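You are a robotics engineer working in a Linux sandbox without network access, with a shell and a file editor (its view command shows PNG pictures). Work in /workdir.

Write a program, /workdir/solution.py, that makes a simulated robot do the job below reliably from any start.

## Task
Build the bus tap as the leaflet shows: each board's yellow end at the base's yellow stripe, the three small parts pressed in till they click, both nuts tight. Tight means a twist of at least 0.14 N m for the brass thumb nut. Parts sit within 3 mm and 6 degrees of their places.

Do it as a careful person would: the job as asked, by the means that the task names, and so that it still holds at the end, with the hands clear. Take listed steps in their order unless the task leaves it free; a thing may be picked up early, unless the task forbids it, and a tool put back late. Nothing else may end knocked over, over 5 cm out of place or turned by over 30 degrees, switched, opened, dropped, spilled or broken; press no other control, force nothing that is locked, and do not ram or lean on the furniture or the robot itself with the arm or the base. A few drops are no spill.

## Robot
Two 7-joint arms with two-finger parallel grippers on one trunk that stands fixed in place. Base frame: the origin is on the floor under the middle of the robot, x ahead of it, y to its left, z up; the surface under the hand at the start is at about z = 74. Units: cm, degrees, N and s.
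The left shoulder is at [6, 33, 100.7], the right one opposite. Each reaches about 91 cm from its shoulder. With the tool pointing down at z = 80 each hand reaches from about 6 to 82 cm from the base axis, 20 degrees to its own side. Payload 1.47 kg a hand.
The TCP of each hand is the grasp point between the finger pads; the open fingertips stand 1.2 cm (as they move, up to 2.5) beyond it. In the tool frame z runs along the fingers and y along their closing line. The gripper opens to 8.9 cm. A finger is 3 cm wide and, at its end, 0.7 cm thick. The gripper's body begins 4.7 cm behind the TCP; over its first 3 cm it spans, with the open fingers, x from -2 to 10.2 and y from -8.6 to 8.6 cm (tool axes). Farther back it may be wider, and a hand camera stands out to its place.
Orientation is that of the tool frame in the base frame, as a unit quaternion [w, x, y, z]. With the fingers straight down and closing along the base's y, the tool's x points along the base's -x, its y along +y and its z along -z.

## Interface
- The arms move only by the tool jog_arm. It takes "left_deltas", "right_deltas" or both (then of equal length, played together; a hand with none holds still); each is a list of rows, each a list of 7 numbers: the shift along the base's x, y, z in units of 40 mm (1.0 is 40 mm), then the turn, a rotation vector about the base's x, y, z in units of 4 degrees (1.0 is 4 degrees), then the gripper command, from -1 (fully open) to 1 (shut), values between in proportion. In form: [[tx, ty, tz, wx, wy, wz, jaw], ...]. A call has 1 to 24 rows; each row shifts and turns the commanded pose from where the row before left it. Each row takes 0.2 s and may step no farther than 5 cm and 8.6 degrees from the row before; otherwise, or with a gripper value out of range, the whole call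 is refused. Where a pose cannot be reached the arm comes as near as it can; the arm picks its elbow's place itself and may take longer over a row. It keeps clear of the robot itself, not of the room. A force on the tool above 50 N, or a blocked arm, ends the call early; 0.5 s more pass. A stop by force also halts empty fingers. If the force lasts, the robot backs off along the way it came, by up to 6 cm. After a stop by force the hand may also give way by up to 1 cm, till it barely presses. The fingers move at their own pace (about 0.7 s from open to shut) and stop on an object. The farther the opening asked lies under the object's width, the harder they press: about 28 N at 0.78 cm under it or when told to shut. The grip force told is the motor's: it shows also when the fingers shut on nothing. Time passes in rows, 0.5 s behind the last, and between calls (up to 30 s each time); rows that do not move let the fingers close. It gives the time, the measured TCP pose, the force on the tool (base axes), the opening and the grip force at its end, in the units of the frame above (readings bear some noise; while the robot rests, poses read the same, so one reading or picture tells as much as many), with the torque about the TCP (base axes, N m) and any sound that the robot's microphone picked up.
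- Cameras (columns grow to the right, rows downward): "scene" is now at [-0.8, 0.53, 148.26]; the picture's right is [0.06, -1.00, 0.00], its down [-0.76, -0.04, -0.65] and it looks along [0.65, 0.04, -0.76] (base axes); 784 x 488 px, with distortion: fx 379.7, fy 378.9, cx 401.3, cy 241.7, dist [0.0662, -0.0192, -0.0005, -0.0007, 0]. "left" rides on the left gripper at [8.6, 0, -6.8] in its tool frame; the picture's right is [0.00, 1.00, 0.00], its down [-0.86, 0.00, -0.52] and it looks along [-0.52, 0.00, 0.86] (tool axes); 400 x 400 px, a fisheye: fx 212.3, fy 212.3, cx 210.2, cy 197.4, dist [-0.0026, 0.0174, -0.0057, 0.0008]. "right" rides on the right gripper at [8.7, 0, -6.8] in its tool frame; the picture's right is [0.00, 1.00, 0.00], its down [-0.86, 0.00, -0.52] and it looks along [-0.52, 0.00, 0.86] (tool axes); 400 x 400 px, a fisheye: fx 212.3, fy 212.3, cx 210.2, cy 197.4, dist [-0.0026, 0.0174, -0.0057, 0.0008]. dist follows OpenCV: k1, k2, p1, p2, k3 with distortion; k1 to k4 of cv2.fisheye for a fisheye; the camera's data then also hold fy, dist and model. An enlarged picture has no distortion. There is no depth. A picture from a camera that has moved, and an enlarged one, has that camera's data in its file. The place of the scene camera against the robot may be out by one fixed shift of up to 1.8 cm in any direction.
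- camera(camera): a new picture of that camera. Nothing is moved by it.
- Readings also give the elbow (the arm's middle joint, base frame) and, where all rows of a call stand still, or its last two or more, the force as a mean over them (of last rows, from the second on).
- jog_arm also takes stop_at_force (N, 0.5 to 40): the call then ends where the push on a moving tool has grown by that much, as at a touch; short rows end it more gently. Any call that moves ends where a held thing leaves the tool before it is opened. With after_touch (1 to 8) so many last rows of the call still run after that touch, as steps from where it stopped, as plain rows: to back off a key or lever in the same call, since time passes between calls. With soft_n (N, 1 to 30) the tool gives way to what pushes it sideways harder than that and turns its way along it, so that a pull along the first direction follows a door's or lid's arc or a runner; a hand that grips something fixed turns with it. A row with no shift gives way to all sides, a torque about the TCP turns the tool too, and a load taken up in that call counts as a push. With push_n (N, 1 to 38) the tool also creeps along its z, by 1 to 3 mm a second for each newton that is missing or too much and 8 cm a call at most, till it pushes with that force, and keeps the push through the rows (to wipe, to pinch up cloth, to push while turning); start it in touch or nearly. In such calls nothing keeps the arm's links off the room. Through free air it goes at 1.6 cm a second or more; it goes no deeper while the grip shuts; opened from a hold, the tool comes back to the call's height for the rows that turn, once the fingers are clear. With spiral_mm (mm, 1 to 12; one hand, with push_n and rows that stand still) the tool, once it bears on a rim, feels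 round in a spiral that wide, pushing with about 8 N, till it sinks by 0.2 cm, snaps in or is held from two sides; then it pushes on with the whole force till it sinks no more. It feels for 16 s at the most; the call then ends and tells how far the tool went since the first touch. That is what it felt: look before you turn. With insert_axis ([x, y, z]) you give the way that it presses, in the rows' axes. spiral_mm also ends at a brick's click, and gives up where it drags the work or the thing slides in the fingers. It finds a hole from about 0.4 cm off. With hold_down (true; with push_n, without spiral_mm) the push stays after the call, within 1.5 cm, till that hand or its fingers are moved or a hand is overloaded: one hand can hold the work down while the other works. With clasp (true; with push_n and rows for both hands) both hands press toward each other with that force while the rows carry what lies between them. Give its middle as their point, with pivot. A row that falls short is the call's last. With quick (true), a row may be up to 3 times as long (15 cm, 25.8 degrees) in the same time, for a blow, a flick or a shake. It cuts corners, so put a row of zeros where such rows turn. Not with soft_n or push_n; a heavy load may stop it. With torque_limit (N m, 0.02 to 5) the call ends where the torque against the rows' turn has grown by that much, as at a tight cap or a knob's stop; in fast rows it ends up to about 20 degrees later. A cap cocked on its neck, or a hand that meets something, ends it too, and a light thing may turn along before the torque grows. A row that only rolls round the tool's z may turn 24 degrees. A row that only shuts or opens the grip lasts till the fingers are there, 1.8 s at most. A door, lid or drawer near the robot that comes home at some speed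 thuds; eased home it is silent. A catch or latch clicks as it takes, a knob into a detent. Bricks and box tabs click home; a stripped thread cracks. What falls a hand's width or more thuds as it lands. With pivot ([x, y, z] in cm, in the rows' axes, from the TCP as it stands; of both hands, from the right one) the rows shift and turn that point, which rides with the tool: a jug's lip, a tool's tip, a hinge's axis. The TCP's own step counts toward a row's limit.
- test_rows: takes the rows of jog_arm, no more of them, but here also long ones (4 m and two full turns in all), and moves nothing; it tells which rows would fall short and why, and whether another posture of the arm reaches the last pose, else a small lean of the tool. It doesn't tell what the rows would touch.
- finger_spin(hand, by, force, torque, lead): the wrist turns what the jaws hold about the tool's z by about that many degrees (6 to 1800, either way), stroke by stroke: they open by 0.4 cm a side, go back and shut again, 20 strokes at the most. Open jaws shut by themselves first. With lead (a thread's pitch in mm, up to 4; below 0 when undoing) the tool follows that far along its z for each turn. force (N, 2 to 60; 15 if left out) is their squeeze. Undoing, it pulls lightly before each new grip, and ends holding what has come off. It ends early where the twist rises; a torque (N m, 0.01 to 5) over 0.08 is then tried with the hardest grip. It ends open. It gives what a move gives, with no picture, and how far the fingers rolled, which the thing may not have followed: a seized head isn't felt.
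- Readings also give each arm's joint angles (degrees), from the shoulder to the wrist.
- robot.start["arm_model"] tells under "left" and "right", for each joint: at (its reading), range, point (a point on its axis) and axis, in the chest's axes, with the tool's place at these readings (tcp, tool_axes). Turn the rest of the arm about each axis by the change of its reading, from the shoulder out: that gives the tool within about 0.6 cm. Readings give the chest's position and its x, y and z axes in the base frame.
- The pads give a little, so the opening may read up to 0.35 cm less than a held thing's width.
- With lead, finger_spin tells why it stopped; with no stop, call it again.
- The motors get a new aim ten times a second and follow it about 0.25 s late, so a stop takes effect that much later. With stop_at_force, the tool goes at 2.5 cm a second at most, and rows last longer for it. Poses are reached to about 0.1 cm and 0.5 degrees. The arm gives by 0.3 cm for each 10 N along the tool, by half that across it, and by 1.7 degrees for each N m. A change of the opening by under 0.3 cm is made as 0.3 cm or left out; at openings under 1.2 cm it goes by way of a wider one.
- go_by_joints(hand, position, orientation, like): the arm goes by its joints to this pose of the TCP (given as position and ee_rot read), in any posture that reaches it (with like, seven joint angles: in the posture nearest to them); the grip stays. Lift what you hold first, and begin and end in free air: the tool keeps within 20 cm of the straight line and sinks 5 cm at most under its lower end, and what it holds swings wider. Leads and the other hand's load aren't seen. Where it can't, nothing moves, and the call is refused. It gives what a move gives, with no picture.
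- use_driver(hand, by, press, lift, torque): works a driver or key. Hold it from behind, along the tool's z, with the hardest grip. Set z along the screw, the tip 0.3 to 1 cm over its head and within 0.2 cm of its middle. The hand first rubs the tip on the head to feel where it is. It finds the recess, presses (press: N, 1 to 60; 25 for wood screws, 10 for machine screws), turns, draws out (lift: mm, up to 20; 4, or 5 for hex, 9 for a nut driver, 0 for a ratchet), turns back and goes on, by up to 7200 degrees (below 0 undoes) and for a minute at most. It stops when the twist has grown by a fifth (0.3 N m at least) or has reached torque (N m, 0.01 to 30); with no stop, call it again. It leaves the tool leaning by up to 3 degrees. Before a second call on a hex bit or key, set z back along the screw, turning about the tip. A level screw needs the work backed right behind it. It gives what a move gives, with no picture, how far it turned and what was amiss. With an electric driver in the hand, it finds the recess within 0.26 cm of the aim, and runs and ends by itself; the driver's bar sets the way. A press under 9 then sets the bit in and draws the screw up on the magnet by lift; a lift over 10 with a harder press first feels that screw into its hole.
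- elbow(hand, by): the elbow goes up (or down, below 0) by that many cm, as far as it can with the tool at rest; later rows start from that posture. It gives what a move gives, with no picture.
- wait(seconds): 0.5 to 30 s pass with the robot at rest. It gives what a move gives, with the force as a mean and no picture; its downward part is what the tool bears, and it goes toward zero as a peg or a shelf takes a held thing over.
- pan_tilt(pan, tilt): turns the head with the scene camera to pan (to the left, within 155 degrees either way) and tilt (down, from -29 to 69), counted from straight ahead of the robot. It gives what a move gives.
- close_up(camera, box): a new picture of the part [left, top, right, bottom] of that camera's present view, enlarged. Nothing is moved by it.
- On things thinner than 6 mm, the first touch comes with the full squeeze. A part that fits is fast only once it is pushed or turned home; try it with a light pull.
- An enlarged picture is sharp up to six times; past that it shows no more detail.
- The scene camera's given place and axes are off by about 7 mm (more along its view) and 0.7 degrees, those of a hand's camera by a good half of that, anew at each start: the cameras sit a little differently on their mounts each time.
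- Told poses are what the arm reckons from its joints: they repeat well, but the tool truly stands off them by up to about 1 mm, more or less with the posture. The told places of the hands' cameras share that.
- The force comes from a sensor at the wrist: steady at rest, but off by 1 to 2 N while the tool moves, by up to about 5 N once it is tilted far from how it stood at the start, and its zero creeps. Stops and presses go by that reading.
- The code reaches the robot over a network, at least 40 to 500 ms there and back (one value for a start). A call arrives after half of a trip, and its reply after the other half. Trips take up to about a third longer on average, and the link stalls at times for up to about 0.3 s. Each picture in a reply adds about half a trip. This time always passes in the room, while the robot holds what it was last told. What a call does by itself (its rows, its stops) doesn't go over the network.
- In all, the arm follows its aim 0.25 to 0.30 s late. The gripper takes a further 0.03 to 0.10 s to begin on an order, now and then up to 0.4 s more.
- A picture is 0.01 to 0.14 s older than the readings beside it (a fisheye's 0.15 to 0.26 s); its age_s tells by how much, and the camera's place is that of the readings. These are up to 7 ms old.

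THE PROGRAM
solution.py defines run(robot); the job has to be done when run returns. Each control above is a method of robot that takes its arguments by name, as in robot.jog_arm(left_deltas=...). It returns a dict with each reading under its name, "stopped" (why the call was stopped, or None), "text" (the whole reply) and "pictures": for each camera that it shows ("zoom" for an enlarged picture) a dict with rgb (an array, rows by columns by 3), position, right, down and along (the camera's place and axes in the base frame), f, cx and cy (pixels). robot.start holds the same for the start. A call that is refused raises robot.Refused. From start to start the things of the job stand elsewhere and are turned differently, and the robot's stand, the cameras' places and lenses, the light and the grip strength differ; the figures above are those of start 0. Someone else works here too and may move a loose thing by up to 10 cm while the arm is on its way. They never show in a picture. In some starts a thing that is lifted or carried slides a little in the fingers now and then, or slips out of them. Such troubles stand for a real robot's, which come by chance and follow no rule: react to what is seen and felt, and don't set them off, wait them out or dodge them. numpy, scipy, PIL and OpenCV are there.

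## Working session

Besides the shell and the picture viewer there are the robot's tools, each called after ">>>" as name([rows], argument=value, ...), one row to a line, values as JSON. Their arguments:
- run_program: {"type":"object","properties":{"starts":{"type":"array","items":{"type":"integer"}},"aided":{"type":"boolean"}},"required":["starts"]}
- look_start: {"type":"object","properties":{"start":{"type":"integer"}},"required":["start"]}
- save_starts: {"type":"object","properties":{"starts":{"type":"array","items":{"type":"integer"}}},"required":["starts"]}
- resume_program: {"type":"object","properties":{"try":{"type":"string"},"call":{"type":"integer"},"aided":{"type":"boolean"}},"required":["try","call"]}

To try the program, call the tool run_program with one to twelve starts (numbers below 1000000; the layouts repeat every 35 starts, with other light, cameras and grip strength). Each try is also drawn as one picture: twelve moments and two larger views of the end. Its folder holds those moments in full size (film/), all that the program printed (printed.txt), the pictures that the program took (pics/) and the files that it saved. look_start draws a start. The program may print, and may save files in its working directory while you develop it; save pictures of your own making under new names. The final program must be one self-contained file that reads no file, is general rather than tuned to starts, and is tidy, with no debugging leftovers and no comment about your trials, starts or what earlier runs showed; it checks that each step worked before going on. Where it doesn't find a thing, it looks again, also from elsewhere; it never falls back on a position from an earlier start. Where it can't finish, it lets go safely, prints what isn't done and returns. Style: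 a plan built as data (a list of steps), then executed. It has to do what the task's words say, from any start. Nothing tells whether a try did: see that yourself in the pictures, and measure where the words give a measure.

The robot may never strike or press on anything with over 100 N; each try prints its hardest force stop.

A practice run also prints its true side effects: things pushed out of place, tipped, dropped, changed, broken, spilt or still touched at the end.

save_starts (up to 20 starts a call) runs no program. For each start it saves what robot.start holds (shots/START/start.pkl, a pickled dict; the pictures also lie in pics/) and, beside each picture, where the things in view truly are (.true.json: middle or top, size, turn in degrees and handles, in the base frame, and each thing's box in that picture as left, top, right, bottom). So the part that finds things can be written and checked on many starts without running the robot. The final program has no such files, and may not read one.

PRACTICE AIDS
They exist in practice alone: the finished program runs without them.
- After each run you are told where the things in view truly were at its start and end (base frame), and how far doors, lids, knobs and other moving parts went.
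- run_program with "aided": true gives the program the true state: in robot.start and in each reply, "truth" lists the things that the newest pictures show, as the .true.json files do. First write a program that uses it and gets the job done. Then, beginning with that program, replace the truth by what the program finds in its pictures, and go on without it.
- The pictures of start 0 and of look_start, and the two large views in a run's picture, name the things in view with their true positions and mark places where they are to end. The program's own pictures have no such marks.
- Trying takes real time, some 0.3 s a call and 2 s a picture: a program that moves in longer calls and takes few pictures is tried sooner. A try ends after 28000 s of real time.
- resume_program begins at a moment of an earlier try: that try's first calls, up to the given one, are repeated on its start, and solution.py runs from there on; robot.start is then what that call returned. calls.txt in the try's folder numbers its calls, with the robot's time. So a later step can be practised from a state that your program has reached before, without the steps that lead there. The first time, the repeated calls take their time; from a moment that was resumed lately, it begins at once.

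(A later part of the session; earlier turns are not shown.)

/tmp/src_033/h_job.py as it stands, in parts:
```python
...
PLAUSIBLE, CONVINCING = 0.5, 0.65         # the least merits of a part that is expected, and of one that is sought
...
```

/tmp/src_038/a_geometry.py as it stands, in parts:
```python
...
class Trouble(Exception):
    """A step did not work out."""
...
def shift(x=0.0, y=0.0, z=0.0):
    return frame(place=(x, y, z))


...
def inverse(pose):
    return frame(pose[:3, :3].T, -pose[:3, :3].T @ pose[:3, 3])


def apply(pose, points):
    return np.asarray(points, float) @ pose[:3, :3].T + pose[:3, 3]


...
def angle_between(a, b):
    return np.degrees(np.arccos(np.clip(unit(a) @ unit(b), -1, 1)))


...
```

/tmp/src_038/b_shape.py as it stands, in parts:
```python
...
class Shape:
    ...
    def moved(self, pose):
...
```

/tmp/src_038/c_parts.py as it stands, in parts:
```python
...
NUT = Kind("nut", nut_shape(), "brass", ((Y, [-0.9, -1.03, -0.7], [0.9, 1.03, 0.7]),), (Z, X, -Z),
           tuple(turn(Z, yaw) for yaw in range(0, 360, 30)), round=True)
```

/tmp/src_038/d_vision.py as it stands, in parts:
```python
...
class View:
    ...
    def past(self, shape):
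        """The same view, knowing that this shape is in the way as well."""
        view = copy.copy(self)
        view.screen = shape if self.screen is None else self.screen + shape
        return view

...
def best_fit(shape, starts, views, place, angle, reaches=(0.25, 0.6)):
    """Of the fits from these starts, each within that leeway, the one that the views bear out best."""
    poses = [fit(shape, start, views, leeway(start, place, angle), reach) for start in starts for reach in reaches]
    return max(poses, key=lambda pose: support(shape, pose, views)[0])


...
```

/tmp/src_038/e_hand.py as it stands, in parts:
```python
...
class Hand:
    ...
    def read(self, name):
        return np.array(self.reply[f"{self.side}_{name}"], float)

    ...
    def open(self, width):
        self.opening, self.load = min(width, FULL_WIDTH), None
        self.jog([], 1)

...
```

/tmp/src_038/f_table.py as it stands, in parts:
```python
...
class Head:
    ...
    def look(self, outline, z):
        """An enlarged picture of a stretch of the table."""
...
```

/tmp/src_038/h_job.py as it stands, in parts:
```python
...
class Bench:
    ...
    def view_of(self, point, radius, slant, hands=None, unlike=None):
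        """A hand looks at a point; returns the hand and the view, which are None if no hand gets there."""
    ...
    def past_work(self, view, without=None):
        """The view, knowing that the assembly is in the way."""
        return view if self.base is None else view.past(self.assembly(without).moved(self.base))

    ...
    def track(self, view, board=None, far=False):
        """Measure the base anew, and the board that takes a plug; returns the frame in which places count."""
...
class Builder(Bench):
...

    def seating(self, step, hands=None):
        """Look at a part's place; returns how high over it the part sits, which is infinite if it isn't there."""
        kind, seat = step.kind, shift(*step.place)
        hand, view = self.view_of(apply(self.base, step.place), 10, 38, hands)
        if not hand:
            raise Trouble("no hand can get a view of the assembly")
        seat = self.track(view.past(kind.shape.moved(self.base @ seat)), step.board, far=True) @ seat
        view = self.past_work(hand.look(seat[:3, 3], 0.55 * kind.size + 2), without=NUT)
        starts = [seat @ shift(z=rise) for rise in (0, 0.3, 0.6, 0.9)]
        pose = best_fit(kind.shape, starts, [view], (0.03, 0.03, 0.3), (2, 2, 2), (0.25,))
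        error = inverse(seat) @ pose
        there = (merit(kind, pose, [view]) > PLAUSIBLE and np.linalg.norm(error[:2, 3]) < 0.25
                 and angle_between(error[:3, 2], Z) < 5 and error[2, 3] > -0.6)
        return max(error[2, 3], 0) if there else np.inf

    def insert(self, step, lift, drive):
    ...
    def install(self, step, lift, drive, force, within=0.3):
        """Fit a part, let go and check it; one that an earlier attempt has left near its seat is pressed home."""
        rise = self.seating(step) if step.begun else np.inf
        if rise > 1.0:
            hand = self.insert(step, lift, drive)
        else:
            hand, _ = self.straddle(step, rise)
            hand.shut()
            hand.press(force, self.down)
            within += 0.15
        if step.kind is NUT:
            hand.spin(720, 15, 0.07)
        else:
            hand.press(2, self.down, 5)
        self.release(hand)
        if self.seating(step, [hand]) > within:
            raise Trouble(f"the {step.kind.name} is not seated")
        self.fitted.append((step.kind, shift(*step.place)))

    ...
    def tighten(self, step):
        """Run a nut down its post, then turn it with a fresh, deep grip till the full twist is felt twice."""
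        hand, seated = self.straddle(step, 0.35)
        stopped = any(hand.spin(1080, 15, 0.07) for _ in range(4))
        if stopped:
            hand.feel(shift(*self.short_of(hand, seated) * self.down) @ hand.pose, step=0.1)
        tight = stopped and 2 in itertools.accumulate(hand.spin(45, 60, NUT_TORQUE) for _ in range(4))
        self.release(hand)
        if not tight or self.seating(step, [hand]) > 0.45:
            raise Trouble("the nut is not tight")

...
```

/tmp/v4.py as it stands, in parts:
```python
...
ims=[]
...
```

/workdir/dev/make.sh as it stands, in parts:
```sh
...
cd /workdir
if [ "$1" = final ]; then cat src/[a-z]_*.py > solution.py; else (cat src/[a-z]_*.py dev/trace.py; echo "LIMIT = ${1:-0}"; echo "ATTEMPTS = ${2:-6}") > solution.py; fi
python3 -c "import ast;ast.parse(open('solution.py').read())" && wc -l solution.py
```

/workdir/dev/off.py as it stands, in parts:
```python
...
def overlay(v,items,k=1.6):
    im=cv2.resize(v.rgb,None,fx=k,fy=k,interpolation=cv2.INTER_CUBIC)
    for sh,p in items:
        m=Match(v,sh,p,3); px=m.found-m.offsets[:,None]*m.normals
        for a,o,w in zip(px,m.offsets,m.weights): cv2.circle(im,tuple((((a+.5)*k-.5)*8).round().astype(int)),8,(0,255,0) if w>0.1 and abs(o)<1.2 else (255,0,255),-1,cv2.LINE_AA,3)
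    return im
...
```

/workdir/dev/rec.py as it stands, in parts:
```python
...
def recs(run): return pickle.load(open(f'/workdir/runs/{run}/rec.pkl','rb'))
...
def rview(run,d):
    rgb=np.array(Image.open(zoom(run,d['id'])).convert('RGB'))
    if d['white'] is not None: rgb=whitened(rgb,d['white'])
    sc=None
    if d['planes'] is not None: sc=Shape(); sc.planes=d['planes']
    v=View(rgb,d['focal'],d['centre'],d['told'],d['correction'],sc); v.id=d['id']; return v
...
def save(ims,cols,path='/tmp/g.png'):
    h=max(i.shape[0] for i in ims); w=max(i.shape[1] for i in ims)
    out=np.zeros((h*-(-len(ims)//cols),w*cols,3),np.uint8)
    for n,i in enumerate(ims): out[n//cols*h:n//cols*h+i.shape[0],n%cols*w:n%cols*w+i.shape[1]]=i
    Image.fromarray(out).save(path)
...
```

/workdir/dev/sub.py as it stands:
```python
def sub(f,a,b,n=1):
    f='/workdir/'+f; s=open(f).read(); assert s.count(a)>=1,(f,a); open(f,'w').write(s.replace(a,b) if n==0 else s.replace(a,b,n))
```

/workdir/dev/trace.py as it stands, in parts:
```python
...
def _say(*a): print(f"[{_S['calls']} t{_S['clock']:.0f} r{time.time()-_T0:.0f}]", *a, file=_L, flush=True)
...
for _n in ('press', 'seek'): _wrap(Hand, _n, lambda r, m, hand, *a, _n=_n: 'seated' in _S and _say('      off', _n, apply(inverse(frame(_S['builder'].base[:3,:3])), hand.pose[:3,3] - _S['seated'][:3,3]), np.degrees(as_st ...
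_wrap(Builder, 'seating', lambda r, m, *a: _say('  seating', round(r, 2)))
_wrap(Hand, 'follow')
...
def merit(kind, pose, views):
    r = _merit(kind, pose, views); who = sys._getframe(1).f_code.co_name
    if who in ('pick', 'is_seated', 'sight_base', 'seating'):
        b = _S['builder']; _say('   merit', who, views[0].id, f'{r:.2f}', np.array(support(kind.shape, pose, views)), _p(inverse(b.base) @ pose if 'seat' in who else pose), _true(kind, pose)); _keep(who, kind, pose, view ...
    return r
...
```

View /tmp/g.png

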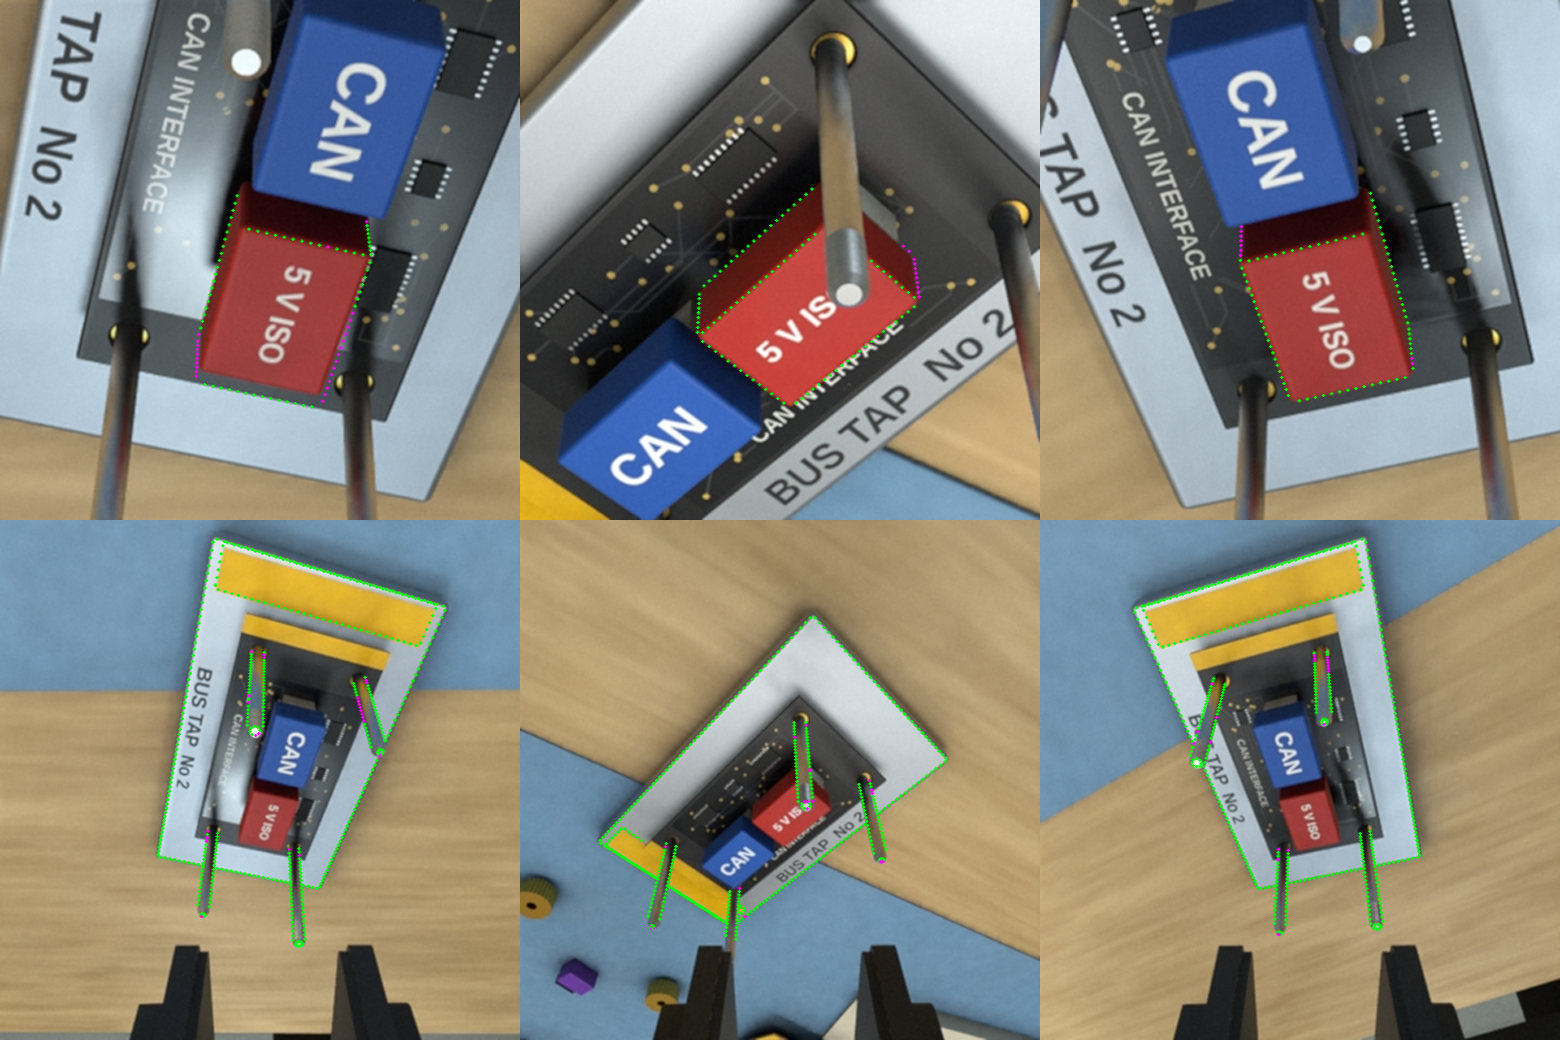

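```bash
cd /workdir; for s in 237 243 230; do echo "== $s"; grep -B9 -A12 -m1 "!! pick the fingers did not" runs/038_start$s/log.txt | grep -v -E "TEST" | cut -c1-210; done
```

```text
== 237
[341 t545 r988]   track 341 far [-0.01  0.01] 0.04 [0.87 1.  ] 
[342 t545 r990]    merit seating 342 0.84 [0.8  0.94] [ 0.03 -0.03  3.23]/[-0.1  1.2 -0.1] 
[342 t545 r990]   seating 0.07
[342 t545 r990] ===== plug_in purple plug [1.5  0.   4.44] False
[348 t559 r1012]   recognise purple plug [348] scene 0.96 [0.96 0.96]  [51.84 16.08 74.68]/[ 5.5 -0.1 90.1] 
[351 t563 r1018]   recognise purple plug [351]  0.84 [0.77 1.  ]  [51.82 16.13 74.66]/[ 5.5 -0.  89.9] 
[354 t568 r1024]   recognise purple plug [351, 354]  0.85 [0.57 0.99]  [51.8  16.06 74.81]/[-174.9    0.3  -90. ] 
[354 t568 r1026]   plan left stage cost 2.23 w2.0 o3.2 gc0.05 [51.79 16.06 76.86] yaw-175 tilt0 -> [39.   36.   76.74] yaw-135 tilt0 1.9s
[359 t577 r1037]    merit pick 359 0.80 [0.72 0.97] [51.82 16.05 74.81]/[-174.5    0.3  -90. ] 
[367 t588 r1051] !! pick the fingers did not get hold of the purple plug
[367 t588 r1051] !! carry_out the fingers did not get hold of the purple plug
[367 t588 r1051] ===== plug_in purple plug [1.5  0.   4.44] False
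[372 t594 r1062]   recognise purple plug [372] scene 0.91 [0.89 0.94]  [57.78 14.75 74.68]/[ 5.8 -0.1 90.1] 
[375 t599 r1069]   recognise purple plug [375]  0.80 [0.72 1.  ]  [57.71 14.87 74.67]/[-174.1   -0.   -89.9] 
[378 t604 r1076]   recognise purple plug [375, 378]  0.70 [0.53 0.86]  [57.69 14.73 74.85]/[-174.5    0.2  -90. ] 
[378 t604 r1078]   plan left stage cost 2.22 w2.0 o3.2 gc0.05 [57.72 14.38 76.89] yaw95 tilt0 -> [39.   36.35 76.74] yaw-90 tilt0 1.2s
[383 t613 r1090]    merit pick 383 0.62 [0.55 0.79] [57.69 14.75 74.84]/[-175.1    0.2  -90. ] 
[390 t623 r1101]   picked 2.0 offset [-0.05  0.   -0.  ] [ 58.  36. -43. 108.  32.  48. -87.]
[395 t637 r1124]      jog_arm left {'stop_at_force': 3} [39.02, 36.33, 76.71] F [0.0, -0.5, 0.1] T [0.05, 0.01, -0.01] w 2.0 stopped in row 9 (left hand): the force on the tool changed by as much as was asked; 
[400 t643 r1133]   recognise purple plug [400]  0.76 [0.8 1. ]  [38.92 36.02 74.22]/[  2.2   8.6 -74.7] 
[403 t647 r1141]   recognise purple plug [400, 403]  0.70 [0.54 0.88]  [39.07 35.9  74.72]/[-179.7   -0.2   89.8] 
[403 t647 r1141]   plan left stage cost 1.23 w2.0 o3.2 gc0.57 [39.06 37.82 76.68] yaw90 tilt60 -> [40.45 34.52 76.99] yaw135 tilt30 0.2s
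== 243
[604 t962 r2097]   track 604 far [-0.05  0.15] 0.52 [0.97 0.93] 
[605 t962 r2098]    merit seating 605 0.82 [0.95 0.49] [4.27 1.98 6.94]/[ 0.1 -0.   0.4] 
[605 t962 r2098]   seating 0.36
[605 t962 r2098] ===== stack nut [-4.3  -2.    6.58] False
[610 t968 r2111]   recognise nut [610] scene 0.91 [0.96 0.79]  [76.77 -2.09 74.76]/[41.1 -0.  -0. ] 
[613 t974 r2120]   recognise nut [613]  0.93 [0.91 1.  ]  [76.46 -1.97 75.26]/[ 92.3 -13.2   0. ] 
[616 t979 r2129]   recognise nut [613, 616]  0.92 [0.77 0.97]  [76.44 -2.11 75.03]/[-135.7   -0.1    0. ] 
[616 t979 r2131]   plan right stage cost 1.68 w2.1 o3.3 gc0.60 [76.73 -1.91 77.19] yaw-146 tilt15 -> [ 48.   -18.35  76.9 ] yaw90 tilt15 2.3s
[622 t993 r2149]    merit pick 622 0.92 [0.9  0.98] [76.51 -2.1  75.03]/[-145.8   -0.1    0. ] 
[630 t1004 r2162] !! pick the fingers did not get hold of the nut
[630 t1004 r2162] !! carry_out the fingers did not get hold of the nut
[630 t1004 r2162] ===== stack nut [-4.3  -2.    6.58] False
[634 t1008 r2173]   recognise nut [634] scene 0.92 [0.98 0.79]  [75.32  4.37 75.22]/[48.3 -0.  -0. ] 
[637 t1014 r2181]   recognise nut [637]  0.95 [0.93 1.  ]  [75.57  4.23 75.02]/[-111.7   -8.7    0. ] 
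[640 t1020 r2190]   recognise nut [637, 640]  0.91 [0.82 0.93]  [75.59  4.34 75.04]/[136.6  -0.1  -0. ] 
[640 t1020 r2194]   plan left stage cost 1.52 w2.1 o3.3 gc0.60 [75.74  4.02 77.21] yaw-66 tilt15 -> [44.75 23.75 76.9 ] yaw-135 tilt15 3.2s
[646 t1038 r2218]    merit pick 646 0.90 [0.94 0.82] [75.6   4.49 75.04]/[114.   -0.1   0. ] 
[653 t1047 r2233]   picked 1.99 offset [-0.01  0.   -0.04] [ 35.  73. -44.  42.  58.  69. 116.]
[657 t1058 r2260]      jog_arm left {'stop_at_force': 3} [44.73, 23.75, 76.95] F [-0.6, 0.4, 0.0] T [0.0, -0.12, 0.02] w 1.99 stopped in row 10 (left hand): the force on the tool changed by as much as was asked
[662 t1064 r2270]   recognise nut [662]  0.89 [0.9  0.87]  [44.85 23.8  74.69]/[-97.5 -10.5   0. ] 
[665 t1068 r2278]   recognise nut [662, 665]  0.85 [0.66 0.65]  [44.83 23.88 74.81]/[85.3 -0.1  0. ] 
[665 t1068 r2279]   plan left FINAL cost 0.68 w2.1 o3.3 gc0.00 [44.83 23.87 76.81] yaw-138 tilt0 -> [45.23  2.16 83.64] yaw83 tilt1 0.6s
== 230
[77 t155 r246]   track 77 far [ 0.03 -0.02] 0.05 [0.89 1.  ] 
[78 t155 r248]    merit seating 78 0.86 [0.81 0.98] [-0.05 -0.02  0.63]/[ 0.1  0.1 -0.1] 
[78 t155 r248]   seating 0.03
[78 t155 r248] ===== plug_in blue module [-1.7   0.    1.88] False
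[83 t164 r263]   recognise blue module [83] scene 0.93 [0.85 0.79] 0.46 [ 76.97 -20.45  75.  ]/[-106.5   -0.2    0.5] 
[86 t171 r271]   recognise blue module [86]  1.04 [0.94 0.92] 0.52 [ 76.9  -20.03  75.08]/[-105.7    0.1    0.3] 
[90 t180 r283]   recognise blue module [86, 90]  1.02 [0.88 0.94] 1.01 [ 76.92 -20.01  75.2 ]/[-106.    -0.7    0.1] 
[90 t180 r285]   plan right stage cost 1.82 w2.0 o3.2 gc0.38 [ 76.8  -20.41  77.21] yaw-106 tilt14 -> [ 41.69 -35.69  77.  ] yaw135 tilt15 1.7s
[96 t196 r304]    merit pick 96 0.85 [0.64 1.  ] [ 76.92 -20.    75.2 ]/[-105.7   -0.7    0.1] 
[102 t207 r317] !! pick the fingers did not get hold of the blue module
[102 t207 r317] !! carry_out the fingers did not get hold of the blue module
[102 t207 r317] ===== plug_in blue module [-1.7   0.    1.88] False
[108 t225 r340]   recognise blue module [108] scene 0.93 [0.91 0.98] 0.00 [ 83.26 -21.4   74.98]/[-174.1    0.3   90. ] 
[111 t233 r349]   recognise blue module [111]  0.77 [0.82 1.  ] 0.00 [ 83.02 -21.02  74.41]/[-173.    -2.6   75.8] 
[115 t244 r364]   recognise blue module [111, 115]  0.75 [0.64 1.  ] 0.00 [ 82.99 -21.29  75.23]/[-173.2    0.3   89.9] 
[115 t244 r365]   plan right stage cost 1.98 w2.0 o3.2 gc0.38 [ 82.48 -21.36  77.12] yaw-173 tilt15 -> [ 41.64 -35.64  76.87] yaw135 tilt15 1.0s
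[121 t261 r383]    merit pick 121 0.70 [0.58 1.  ] [ 83.03 -21.32  75.22]/[-174.     0.3   89.9] 
[128 t274 r398]   picked 2.01 offset [0.01 0.   0.02] [ 20.  70. -28.  45.  30.  55.  -7.]
[132 t286 r420]      jog_arm right {'stop_at_force': 3} [41.68, -35.57, 77.16] F [0.1, 0.1, 1.1] T [0.04, 0.02, -0.01] w 2.01 stopped in row 6 (right hand): the force on the tool changed by as much as was asked
[137 t295 r431]   recognise blue module [137]  0.81 [0.72 1.  ] 0.00 [ 42.01 -35.91  74.59]/[134.8  -0.6  90.2] 
[140 t301 r439]   recognise blue module [137, 140]  0.77 [0.56 0.94] 0.00 [ 42.   -35.79  74.94]/[134.7   0.2  90.1] 
[140 t301 r440]   plan right stage cost 0.88 w2.8 o4.0 gc0.36 [ 43.19 -34.59  76.85] yaw-135 tilt35 -> [ 43.35 -34.44  76.69] yaw45 tilt55 0.3s
```

```bash
cd /workdir; python3 - <<'EOF'
exec(open('/workdir/dev/sub.py').read())
sub('src/h_job.py','''    def seating(self, step, hands=None):
        """Look at a part's place; returns how high over it the part sits, which is infinite if it isn't there."""
        kind, seat = step.kind, shift(*step.place)
        hand, view = self.view_of(apply(self.base, step.place), 10, 38, hands)
        if not hand:
            raise Trouble("no hand can get a view of the assembly")
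        seat = self.track(view.past(kind.shape.moved(self.base @ seat)), step.board, far=True) @ seat
        view = self.past_work(hand.look(seat[:3, 3], 0.55 * kind.size + 2), without=NUT)
        starts = [seat @ shift(z=rise) for rise in (0, 0.3, 0.6, 0.9)]
        pose = best_fit(kind.shape, starts, [view], (0.03, 0.03, 0.3), (2, 2, 2), (0.25,))
        error = inverse(seat) @ pose
        there = (merit(kind, pose, [view]) > PLAUSIBLE and np.linalg.norm(error[:2, 3]) < 0.25
                 and angle_between(error[:3, 2], Z) < 5 and error[2, 3] > -0.6)
        return max(error[2, 3], 0) if there else np.inf
''','''    def seating(self, step, within, hands=None):
        """How high over its place a part sits, if it is seen within that height from one of two sides; else None."""
        kind, view = step.kind, None
        for _ in range(2):
            hand, view = self.view_of(apply(self.base, step.place), 10, 38, hands, view)
            if not hand:
                raise Trouble("no hand can get a view of the assembly")
            past_part = view.past(kind.shape.moved(self.base @ shift(*step.place)))
            seat = self.track(past_part, step.board, far=True) @ shift(*step.place)
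            view = self.past_work(hand.look(seat[:3, 3], 0.55 * kind.size + 2), without=NUT)
            starts = [seat @ shift(z=rise) for rise in (0, 0.3, 0.6, 0.9)]
            pose = best_fit(kind.shape, starts, [view], (0.03, 0.03, 0.3), (2, 2, 2), (0.25,))
            error = inverse(seat) @ pose
            if (merit(kind, pose, [view]) > PLAUSIBLE and np.linalg.norm(error[:2, 3]) < 0.25
                    and angle_between(error[:3, 2], Z) < 5 and -0.6 < error[2, 3] < within):
                return max(error[2, 3], 0)
        return None
''')
sub('src/h_job.py','''        rise = self.seating(step) if step.begun else np.inf
        if rise > 1.0:
''','''        rise = self.seating(step, 1.0) if step.begun else None
        if rise is None:
''')
sub('src/h_job.py','if self.seating(step, [hand]) > within:','if self.seating(step, within, [hand]) is None:')
sub('src/h_job.py','if not tight or self.seating(step, [hand]) > 0.45:','if not tight or self.seating(step, 0.45, [hand]) is None:')
sub('dev/trace.py',"_say('  seating', round(r, 2))","_say('  seating', r and round(r, 2))")
EOF
cat runs/038_start*/log.txt | grep -B3 -A8 -E "merit seating [0-9]+ 0\.[234]" | cut -c1-190 | head -90
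```

```text
[656 t1246 r2276] !! carry_out the brown board slipped out of the fingers
[656 t1246 r2276] ===== stack brown board [0.   0.   5.72] True
[665 t1260 r2292]   track 665 far [-0.05  0.27] -0.3 [0.91 1.  ] 
[666 t1260 r2294]    merit seating 666 0.29 [0.3  0.26] [-0.04  0.02  5.64]/[ 1.4 -5.4  0.2] 
[666 t1260 r2294]   seating inf
[669 t1264 r2299]   recognise brown board [669]  0.58 [0.8  0.06]  [55.53  9.81 75.17]/[-14.5  -0.   -0. ] 
[669 t1264 r2300]   recognise brown board [669]  0.58 [0.66 0.39]  [53.16  8.63 78.94]/[164.7   5.2  -5.7] 
[669 t1264 r2300]   recognise brown board [669]  0.23 [0.46 0.05]  [51.63  8.9  80.15]/[-14.5  11.3  -3.5] 
[669 t1264 r2301]   recognise brown board [669]  0.39 [0.52 0.48]  [52.65  7.23 80.85]/[165.4  -5.1  -3.2] 
[669 t1264 r2301]   recognise brown board [669]  0.24 [0.46 0.52]  [52.15  7.34 81.12]/[164.9   6.1  -0.5] 
[669 t1264 r2301]   from hand [52.86  8.95 78.48] []
[672 t1272 r2310]   recognise brown board [672] scene 0.85 [0.78 1.  ]  [67.75 25.26 74.9 ]/[58.5 -0.4 -0.4] 
--
[340 t692 r1093] !! carry_out the green board slipped out of the fingers
[340 t692 r1093] ===== stack green board [0.   0.   3.16] True
[350 t716 r1125]   track 350 far [-0.12  0.02] -0.04 [0.86 0.98] 
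[351 t716 r1128]    merit seating 351 0.39 [0.53 0.07] [ 0.01 -0.02  3.13]/[ 0.4  1.2 -0.7] 
[351 t716 r1128]   seating inf
[354 t720 r1134]   from hand [46.89  8.73 75.86] []
[357 t726 r1142]   recognise green board [357] scene 0.82 [0.76 0.97]  [64.25 31.72 74.69]/[-13.2  -0.6   0.1] 
[360 t731 r1149]   recognise green board [360]  0.71 [0.63 0.91]  [63.23 31.49 75.12]/[-13.2  -2.1   1.2] 
[363 t737 r1159]   recognise green board [360, 363]  0.89 [0.82 0.91]  [63.42 31.33 75.58]/[-13.1  -0.4   0.7] 
[363 t737 r1159]   plan left FINAL cost 0.73 w1.3 o2.5 gc0.29 [64.84 30.96 78.44] yaw167 tilt1 -> [48.29  8.63 81.14] yaw177 tilt1 0.0s
[368 t747 r1172]    merit pick 368 0.89 [0.87 0.94] [63.41 31.34 75.58]/[-13.4  -0.4   0.7] 
[372 t755 r1183]   picked 1.29 offset [-0.03  0.    0.02] [ 44.  47. -53.  96.  43.  58. -37.]
--
[692 t1444 r2656] !! carry_out the nut slipped out of the fingers
[692 t1444 r2656] ===== stack nut [-4.3  -2.    6.58] True
[701 t1465 r2687]   track 701 far [-0.04  0.  ] 0.05 [0.91 1.  ] 
[702 t1465 r2689]    merit seating 702 0.43 [0.5  0.26] [-4.29 -2.02  7.12]/[ 0.1  0.7 -0.7] 
[702 t1465 r2689]   seating inf
[705 t1470 r2696]   recognise nut [705]  0.28 [0.4 0. ]  [49.43 19.35 76.13]/[-175.3  -90.   176. ] 
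[705 t1470 r2696]   recognise nut [705]  0.00 [0. 0.]  [44.38  8.23 75.8 ]/[-135.  -20.    0.] 
[705 t1470 r2697]   recognise nut [705]  0.67 [0.61 0.81]  [45.83  8.14 82.01]/[-111.6  -90.   176.2] 
[705 t1470 r2697]   recognise nut [705]  0.72 [0.65 0.86]  [46.19  8.24 82.53]/[-88.6 -76.4 180. ] 
[705 t1470 r2697]   recognise nut [705]  0.00 [0. 0.]  [49.07 19.3  83.21]/[ 42.1 -90.  -15.8] 
[705 t1470 r2698]   recognise nut [705]  0.57 [0.58 0.54]  [45.87  8.4  83.04]/[-94.1 -62.  180. ] 
[705 t1470 r2698]   recognise nut [705]  0.49 [0.7 0. ]  [48.6  17.79 84.41]/[ 41.2 -90.  -19.4] 
--
[789 t1646 r2952] !! carry_out the nut slipped out of the fingers
[789 t1646 r2952] ===== stack nut [-4.3  -2.    6.58] True
[799 t1668 r2982]   track 799 far [-0.01  0.01] 0.01 [0.91 1.  ] 
[800 t1668 r2984]    merit seating 800 0.42 [0.51 0.22] [-4.29 -2.01  7.13]/[-0.   0.2 -0.2] 
[800 t1668 r2984]   seating inf
[803 t1673 r2990]   recognise nut [803]  0.24 [0.35 0.  ]  [49.48 19.05 75.8 ]/[-48.  -29.1 180. ] 
[803 t1673 r2990]   recognise nut [803]  0.00 [0. 0.]  [44.02 10.2  75.8 ]/[180.   0.   0.] 
[803 t1673 r2991]   recognise nut [803]  0.66 [0.68 0.63]  [44.32 18.63 82.  ]/[-19.2 -90.    5.3] 
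[803 t1673 r2991]   recognise nut [803]  0.67 [0.64 0.72]  [45.89  8.42 81.92]/[-117.1  -66.9  180. ] 
[803 t1673 r2991]   recognise nut [803]  -0.00 [0. 0.]  [49.07 19.68 82.22]/[135.1 -30.3 180. ] 
[803 t1673 r2991]   recognise nut [803]  0.63 [0.62 0.64]  [44.32 18.35 82.52]/[-15.4 -90.    3.4] 
[803 t1673 r2992]   recognise nut [803]  0.74 [0.69 0.84]  [46.19  8.26 82.5 ]/[-88.6 -76.4 180. ] 
--
[382 t693 r1208] !! carry_out the purple plug slipped out of the fingers
[382 t693 r1208] ===== plug_in purple plug [1.5  0.   4.44] True
[392 t710 r1234]   track 392 far [ 0.02 -0.05] -0.03 [0.88 1.  ] board [0.02 0.07] 0.02 
[393 t710 r1237]    merit seating 393 0.31 [0.45 0.  ] [1.52 0.07 4.78]/[0.1 0.1 0.1] 
[393 t710 r1237]   seating inf
[396 t713 r1242]   from hand [60.71  5.22 78.49] []
[399 t718 r1250]   recognise purple plug [399] scene 0.95 [0.92 1.  ]  [ 46.31 -29.48  75.07]/[132.7   0.3   0.3] 
[402 t722 r1256]   recognise purple plug [402]  0.99 [0.98 1.  ]  [ 46.32 -29.23  74.97]/[132.9   0.2   0.2] 
[405 t728 r1265]   recognise purple plug [402, 405]  0.94 [0.88 0.99]  [ 46.33 -29.21  75.03]/[132.5   0.6  -0. ] 
[405 t728 r1265]   plan right FINAL cost 0.73 w1.3 o2.5 gc0.05 [ 46.31 -29.19  77.42] yaw133 tilt1 -> [60.72  3.71 82.  ] yaw90 tilt0 0.1s
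[410 t736 r1276]    merit pick 410 0.75 [0.64 1.  ] [ 46.34 -29.23  75.03]/[-47.4  -0.6   0. ] 
[417 t748 r1291]   picked 1.33 offset [-0.06  0.   -0.  ] [ 34.   6. -28. 143.   5.  32.  49.]
```

```bash
cd /workdir; sed -n '/^\[692 t1444/,/^\[74[0-9] /p' runs/038_start230/log.txt | cut -c1-170 | head -50; echo; sed -n '/^\[803 t1673/,/^\[83[0-9] /p' runs/038_start230/log.txt | cut -c1-170 | head -40;  cat runs/03[0-3]_start*/log.txt | grep "merit seating" | awk '{print $7}' | sort -n | head -50 | tr '\n' ' '
```

```text
[692 t1444 r2656]      jog_arm left {} [68.25, 10.29, 87.21] F [-0.2, -0.8, 0.5] T [0.12, -0.01, -0.01] w 0.0 stopped in row 7 (left hand): the held thing left the tool; 
[692 t1444 r2656] !! follow the nut slipped out of the fingers clock: 1443.7; left_position: [68.25, 10.29, 87.21]; left_ee_rot: [0.001, 0.821, 0.571, 0.001]; left_contac
[692 t1444 r2656] !! line_up the nut slipped out of the fingers
[692 t1444 r2656] !! carry_out the nut slipped out of the fingers
[692 t1444 r2656] ===== stack nut [-4.3  -2.    6.58] True
[701 t1465 r2687]   track 701 far [-0.04  0.  ] 0.05 [0.91 1.  ] 
[702 t1465 r2689]    merit seating 702 0.43 [0.5  0.26] [-4.29 -2.02  7.12]/[ 0.1  0.7 -0.7] 
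[702 t1465 r2689]   seating inf
[705 t1470 r2696]   recognise nut [705]  0.28 [0.4 0. ]  [49.43 19.35 76.13]/[-175.3  -90.   176. ] 
[705 t1470 r2696]   recognise nut [705]  0.00 [0. 0.]  [44.38  8.23 75.8 ]/[-135.  -20.    0.] 
[705 t1470 r2697]   recognise nut [705]  0.67 [0.61 0.81]  [45.83  8.14 82.01]/[-111.6  -90.   176.2] 
[705 t1470 r2697]   recognise nut [705]  0.72 [0.65 0.86]  [46.19  8.24 82.53]/[-88.6 -76.4 180. ] 
[705 t1470 r2697]   recognise nut [705]  0.00 [0. 0.]  [49.07 19.3  83.21]/[ 42.1 -90.  -15.8] 
[705 t1470 r2698]   recognise nut [705]  0.57 [0.58 0.54]  [45.87  8.4  83.04]/[-94.1 -62.  180. ] 
[705 t1470 r2698]   recognise nut [705]  0.49 [0.7 0. ]  [48.6  17.79 84.41]/[ 41.2 -90.  -19.4] 
[705 t1470 r2698]   recognise nut [705]  0.55 [0.67 0.29]  [45.48  8.02 84.41]/[-136.2  -90.   178.9] 
[705 t1470 r2698]   from hand [46.69  8.87 80.98] ['[46.19  8.24 82.53]/[-88.6 -76.4 180. ]', '[45.83  8.14 82.01]/[-111.6  -90.   176.2]']
[708 t1475 r2705]   recognise nut [708]  0.86 [0.84 0.9 ]  [46.88  7.5  82.43]/[-92.2 -81.2  -0. ] 
[711 t1481 r2715]   recognise nut [708, 711]  0.28 [0.86 0.26]  [47.35  7.   80.35]/[ 87.9 -90.  179.7] 
[714 t1485 r2721]   recognise nut [714]  0.61 [0.63 0.58]  [48.01  6.19 82.26]/[ 90.1 -67.7 180. ] 
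[717 t1491 r2729]   recognise nut [714, 717]  0.54 [0.59 0.32]  [46.77  6.58 82.09]/[ 90.8 -68.3   0. ] 
[720 t1497 r2738]   recognise nut [720] scene 0.57 [0.52 0.7 ]  [56.98 11.74 74.88]/[ -9.5 -12.5  -0. ] 
[721 t1497 r2740]   recognise nut [721] scene 0.85 [0.87 0.81]  [69.83 12.62 75.16]/[  9.8  -0.1 180. ] 
[724 t1503 r2749]   recognise nut [724]  0.90 [0.85 1.  ]  [70.01 12.68 74.87]/[ 38.7  -7.8 180. ] 
[728 t1513 r2763]   recognise nut [724, 728]  0.90 [0.79 0.96]  [70.   12.63 74.95]/[ 62.4  -0.1 179.9] 
[728 t1513 r2765]   plan left stage cost 1.20 w2.1 o3.3 gc0.00 [69.99 12.62 76.95] yaw-171 tilt0 -> [45.   27.   76.71] yaw-135 tilt0 2.2s
[733 t1526 r2782]    merit pick 733 0.89 [0.88 0.91] [70.03 12.57 74.95]/[   9.9   -0.1 -179.9] 
[740 t1539 r2795]   picked 2.01 offset [-0.03  0.   -0.03] [ 50.  68. -61.  66.  57.  74.   2.]

[803 t1673 r2990]   recognise nut [803]  0.24 [0.35 0.  ]  [49.48 19.05 75.8 ]/[-48.  -29.1 180. ] 
[803 t1673 r2990]   recognise nut [803]  0.00 [0. 0.]  [44.02 10.2  75.8 ]/[180.   0.   0.] 
[803 t1673 r2991]   recognise nut [803]  0.66 [0.68 0.63]  [44.32 18.63 82.  ]/[-19.2 -90.    5.3] 
[803 t1673 r2991]   recognise nut [803]  0.67 [0.64 0.72]  [45.89  8.42 81.92]/[-117.1  -66.9  180. ] 
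[803 t1673 r2991]   recognise nut [803]  -0.00 [0. 0.]  [49.07 19.68 82.22]/[135.1 -30.3 180. ] 
[803 t1673 r2991]   recognise nut [803]  0.63 [0.62 0.64]  [44.32 18.35 82.52]/[-15.4 -90.    3.4] 
[803 t1673 r2992]   recognise nut [803]  0.74 [0.69 0.84]  [46.19  8.26 82.5 ]/[-88.6 -76.4 180. ] 
[803 t1673 r2992]   recognise nut [803]  0.00 [0. 0.]  [48.9  19.75 83.24]/[  18.9  -63.  -180. ] 
[803 t1673 r2992]   recognise nut [803]  0.61 [0.57 0.7 ]  [44.31 18.03 83.21]/[-12.1 -89.9   2.5] 
[803 t1673 r2992]   recognise nut [803]  0.63 [0.54 0.83]  [46.13  8.11 83.14]/[ -92.2  -80.9 -180. ] 
[803 t1673 r2993]   recognise nut [803]  0.00 [0. 0.]  [48.69 18.77 84.41]/[104.4 -90.  -33.9] 
[803 t1673 r2993]   recognise nut [803]  0.57 [0.54 0.64]  [44.12 17.58 84.39]/[-143.5  -75.1 -180. ] 
[803 t1673 r2993]   recognise nut [803]  0.60 [0.51 0.78]  [43.7   6.59 84.41]/[ 50.1 -90.  176.7] 
[803 t1673 r2993]   from hand [46.67  8.88 80.98] ['[46.19  8.26 82.5 ]/[-88.6 -76.4 180. ]', '[44.32 18.63 82.  ]/[-19.2 -90.    5.3]']
[806 t1679 r3001]   recognise nut [806]  0.69 [0.64 0.83]  [47.18  8.31 82.18]/[ -87.8  -77.8 -180. ] 
[809 t1686 r3010]   recognise nut [806, 809]  0.55 [0.67 0.34]  [46.65  7.49 83.4 ]/[ 86.7 -89.9  -2.2] 
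[812 t1690 r3017]   recognise nut [812]  0.23 [0.27 0.14]  [43.32 15.19 81.99]/[ 75.5 -90.    4.2] 
[817 t1700 r3030]   recognise nut [817] scene 0.93 [0.91 0.97]  [44.5  22.93 74.72]/[ -23.   -0. -180.] 
[820 t1705 r3035]   recognise nut [820]  0.89 [0.87 0.95]  [44.46 23.02 74.73]/[ 54.7  -0.  180. ] 
[823 t1711 r3043]   recognise nut [820, 823]  0.90 [0.8  0.93]  [44.48 22.99 74.68]/[  -5.4   -0.1 -180. ] 
[823 t1711 r3045]   plan left stage cost 1.47 w2.1 o3.3 gc0.49 [44.97 23.8  76.93] yaw-121 tilt30 -> [45.   25.22 76.88] yaw-90 tilt40 2.1s
[828 t1724 r3059]    merit pick 828 0.88 [0.86 0.94] [44.49 22.92 74.68]/[ 58.6  -0.1 180. ] 
[834 t1735 r3069]   picked 2.04 offset [-0.    0.    0.03] [ 34.  19. -34. 129.  42.  61.  30.]
0.14 0.15 0.21 0.22 0.22 0.22 0.24 0.24 0.25 0.25 0.25 0.26 0.26 0.27 0.27 0.27 0.28 0.28 0.28 0.28 0.29 0.30 0.30 0.31 0.32 0.35 0.36 0.38 0.39 0.39 0.45 0.47 0.51 0.51 0.51 0.55 0.56 0.59 0.62 0.62 0.62 0.63 0.63 0.63 0.64 0.64 0.64 0.64 0.65 0.65 
```

```bash
cd /workdir; cat > /tmp/s2.py <<'EOF'
exec(open('/workdir/dev/rec.py').read())
run='038_start230'; ims=[]
R=recs(run)
for call,k in ((705,3),(708,0),(711,0),(806,0),(809,0)):
    r=[r for r in R if r['what']=='recognise' and r['call']==call][k]
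    v=rview(run,r['views'][-1]); ims.append(overlay(v,[(NUT.shape,r['pose'])],1.2))
r=[r for r in R if r['what']=='seating' and r['call']==702][0]
v=rview(run,r['views'][-1]); ims.append(overlay(v,[(NUT.shape,r['pose'])],1.2))
save(ims,3)
EOF
python3 /tmp/s2.py; for f in runs/03[0-3]_start*/log.txt; do grep -A1 -E "merit seating [0-9]+ 0\.(4[5-9]|5|6[0-4])" $f | grep -v "^--" | paste - - | cut -c1-210 | sed "s|^|${f:5:12} |"; done
```

```text
030_start0/l [971 t1831 r3368]    merit seating 971 0.64 [0.71 0.49] [4.29 2.   6.9 ]/[ 0.5 -0.7  0. ]   TRUE d[ 0.03 -0.01  0.02] yaw104.0 tilt1	[971 t1831 r3368]   seating 0.32
030_start0/l [1020 t1953 r3759]    merit seating 1020 0.63 [0.69 0.5 ] [-4.29 -1.94  7.03]/[-0.  -0.4 -0.5]   TRUE d[-0.02  0.01 -0.04] yaw9.0 tilt1	[1020 t1953 r3759]   seating 0.45
030_start0/l [1039 t2087 r4306]    merit seating 1039 0.59 [0.67 0.41] [4.3  1.99 6.67]/[-0.1  0.8 -0.9]   TRUE d[-0.03  0.   -0.05] yaw70.0 tilt1	[1039 t2087 r4306]   seating 0.09
030_start2/l [618 t994 r2176]    merit seating 618 0.56 [0.68 0.28] [4.3  2.04 7.01]/[ 0.1  1.3 -1.6]   TRUE d[ 0.06 -0.   -0.12] yaw135.0 tilt0	[618 t994 r2176]   seating 0.43
030_start2/l [661 t1099 r2481]    merit seating 661 0.47 [0.66 0.03] [-4.29 -1.98  6.96]/[ 0.6  0.6 -1.2]   TRUE d[ 0.04 -0.01 -0.05] yaw74.0 tilt0	[661 t1099 r2481]   seating inf
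030_start2/l [684 t1169 r2735]    merit seating 684 0.51 [0.72 0.03] [-4.29 -1.99  6.81]/[ 0.5  0.8 -1.1]   TRUE d[ 0.02 -0.05 -0.11] yaw72.0 tilt0	[684 t1169 r2735]   seating 0.23
030_start4/l [613 t1176 r2446]    merit seating 613 0.55 [0.71 0.18] [4.3  2.03 7.03]/[-0.1  0.7 -0.5]   TRUE d[-0.02  0.01 -0.17] yaw-49.0 tilt0	[613 t1176 r2446]   seating 0.45
030_start4/l [651 t1276 r2811]    merit seating 651 0.51 [0.72 0.02] [-4.29 -1.98  6.95]/[-0.4  1.1 -1. ]   TRUE d[-0.04 -0.05 -0.13] yaw-79.0 tilt0	[651 t1276 r2811]   seating 0.37
030_start4/l [672 t1416 r3386]    merit seating 672 0.51 [0.7  0.08] [4.3  2.01 6.72]/[-0.1  0.5 -1.2]   TRUE d[-0.06  0.02 -0.16] yaw-83.0 tilt0	[672 t1416 r3386]   seating 0.14
030_start4/l [692 t1559 r3839]    merit seating 692 0.62 [0.85 0.07] [-4.29 -1.98  6.62]/[-0.2  1.1 -1.1]   TRUE d[-0.03 -0.07 -0.1 ] yaw-112.0 tilt0	[692 t1559 r3839]   seating 0.04
032_start51/ [677 t1273 r2441]    merit seating 677 0.62 [0.71 0.41] [4.3  2.   6.96]/[ 0.2  1.9 -0.1]   TRUE d[ 0.03  0.03 -0.08] yaw115.0 tilt0	[677 t1273 r2441]   seating 0.38
032_start65/ [626 t1307 r2760]    merit seating 626 0.63 [0.66 0.55] [-4.31 -1.98  7.  ]/[-0.1 -1.1 -0.5]   TRUE d[ 0.01  0.01 -0.14] yaw-84.0 tilt0	[626 t1307 r2760]   seating 0.42
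033_start110 [613 t1011 r2412]    merit seating 613 0.63 [0.69 0.49] [-4.3  -1.99  6.87]/[ 0.2  0.9 -0.7]   TRUE d[0.03 0.13 0.  ] yaw-15.0 tilt0	[613 t1011 r2412]   seating 0.29
033_start116 [671 t1220 r3327]    merit seating 671 0.62 [0.65 0.55] [4.3  2.02 6.71]/[-0.3  0.9 -0.3]   TRUE d[ 0.01  0.15 -0.1 ] yaw-6.0 tilt0	[671 t1220 r3327]   seating 0.13
033_start129 [598 t990 r2132]    merit seating 598 0.64 [0.72 0.45] [4.3  1.98 6.98]/[-0.2  0.7 -0.1]   TRUE d[ 0.   -0.06 -0.  ] yaw145.0 tilt0	[598 t990 r2132]   seating 0.4
033_start129 [672 t1237 r3151]    merit seating 672 0.64 [0.67 0.58] [4.32 1.99 6.74]/[ 0.3  0.7 -0.4]   TRUE d[ 0.01 -0.08 -0.06] yaw110.0 tilt0	[672 t1237 r3151]   seating 0.16
033_start131 [390 t690 r1444]    merit seating 390 0.64 [0.56 0.8 ] [1.52 0.07 4.62]/[0.8 7.  0.9]   TRUE d[ 0.3  -0.38  0.12] yaw128.0 tilt20	[390 t690 r1444]   seating inf
033_start131 [397 t701 r1460]    merit seating 397 0.45 [0.35 0.68] [1.51 0.06 4.84]/[-6.8 -4.4 -0.8]   TRUE d[ 0.06 -0.28 -0.09] yaw128.0 tilt20	[397 t701 r1460]   seating inf
```

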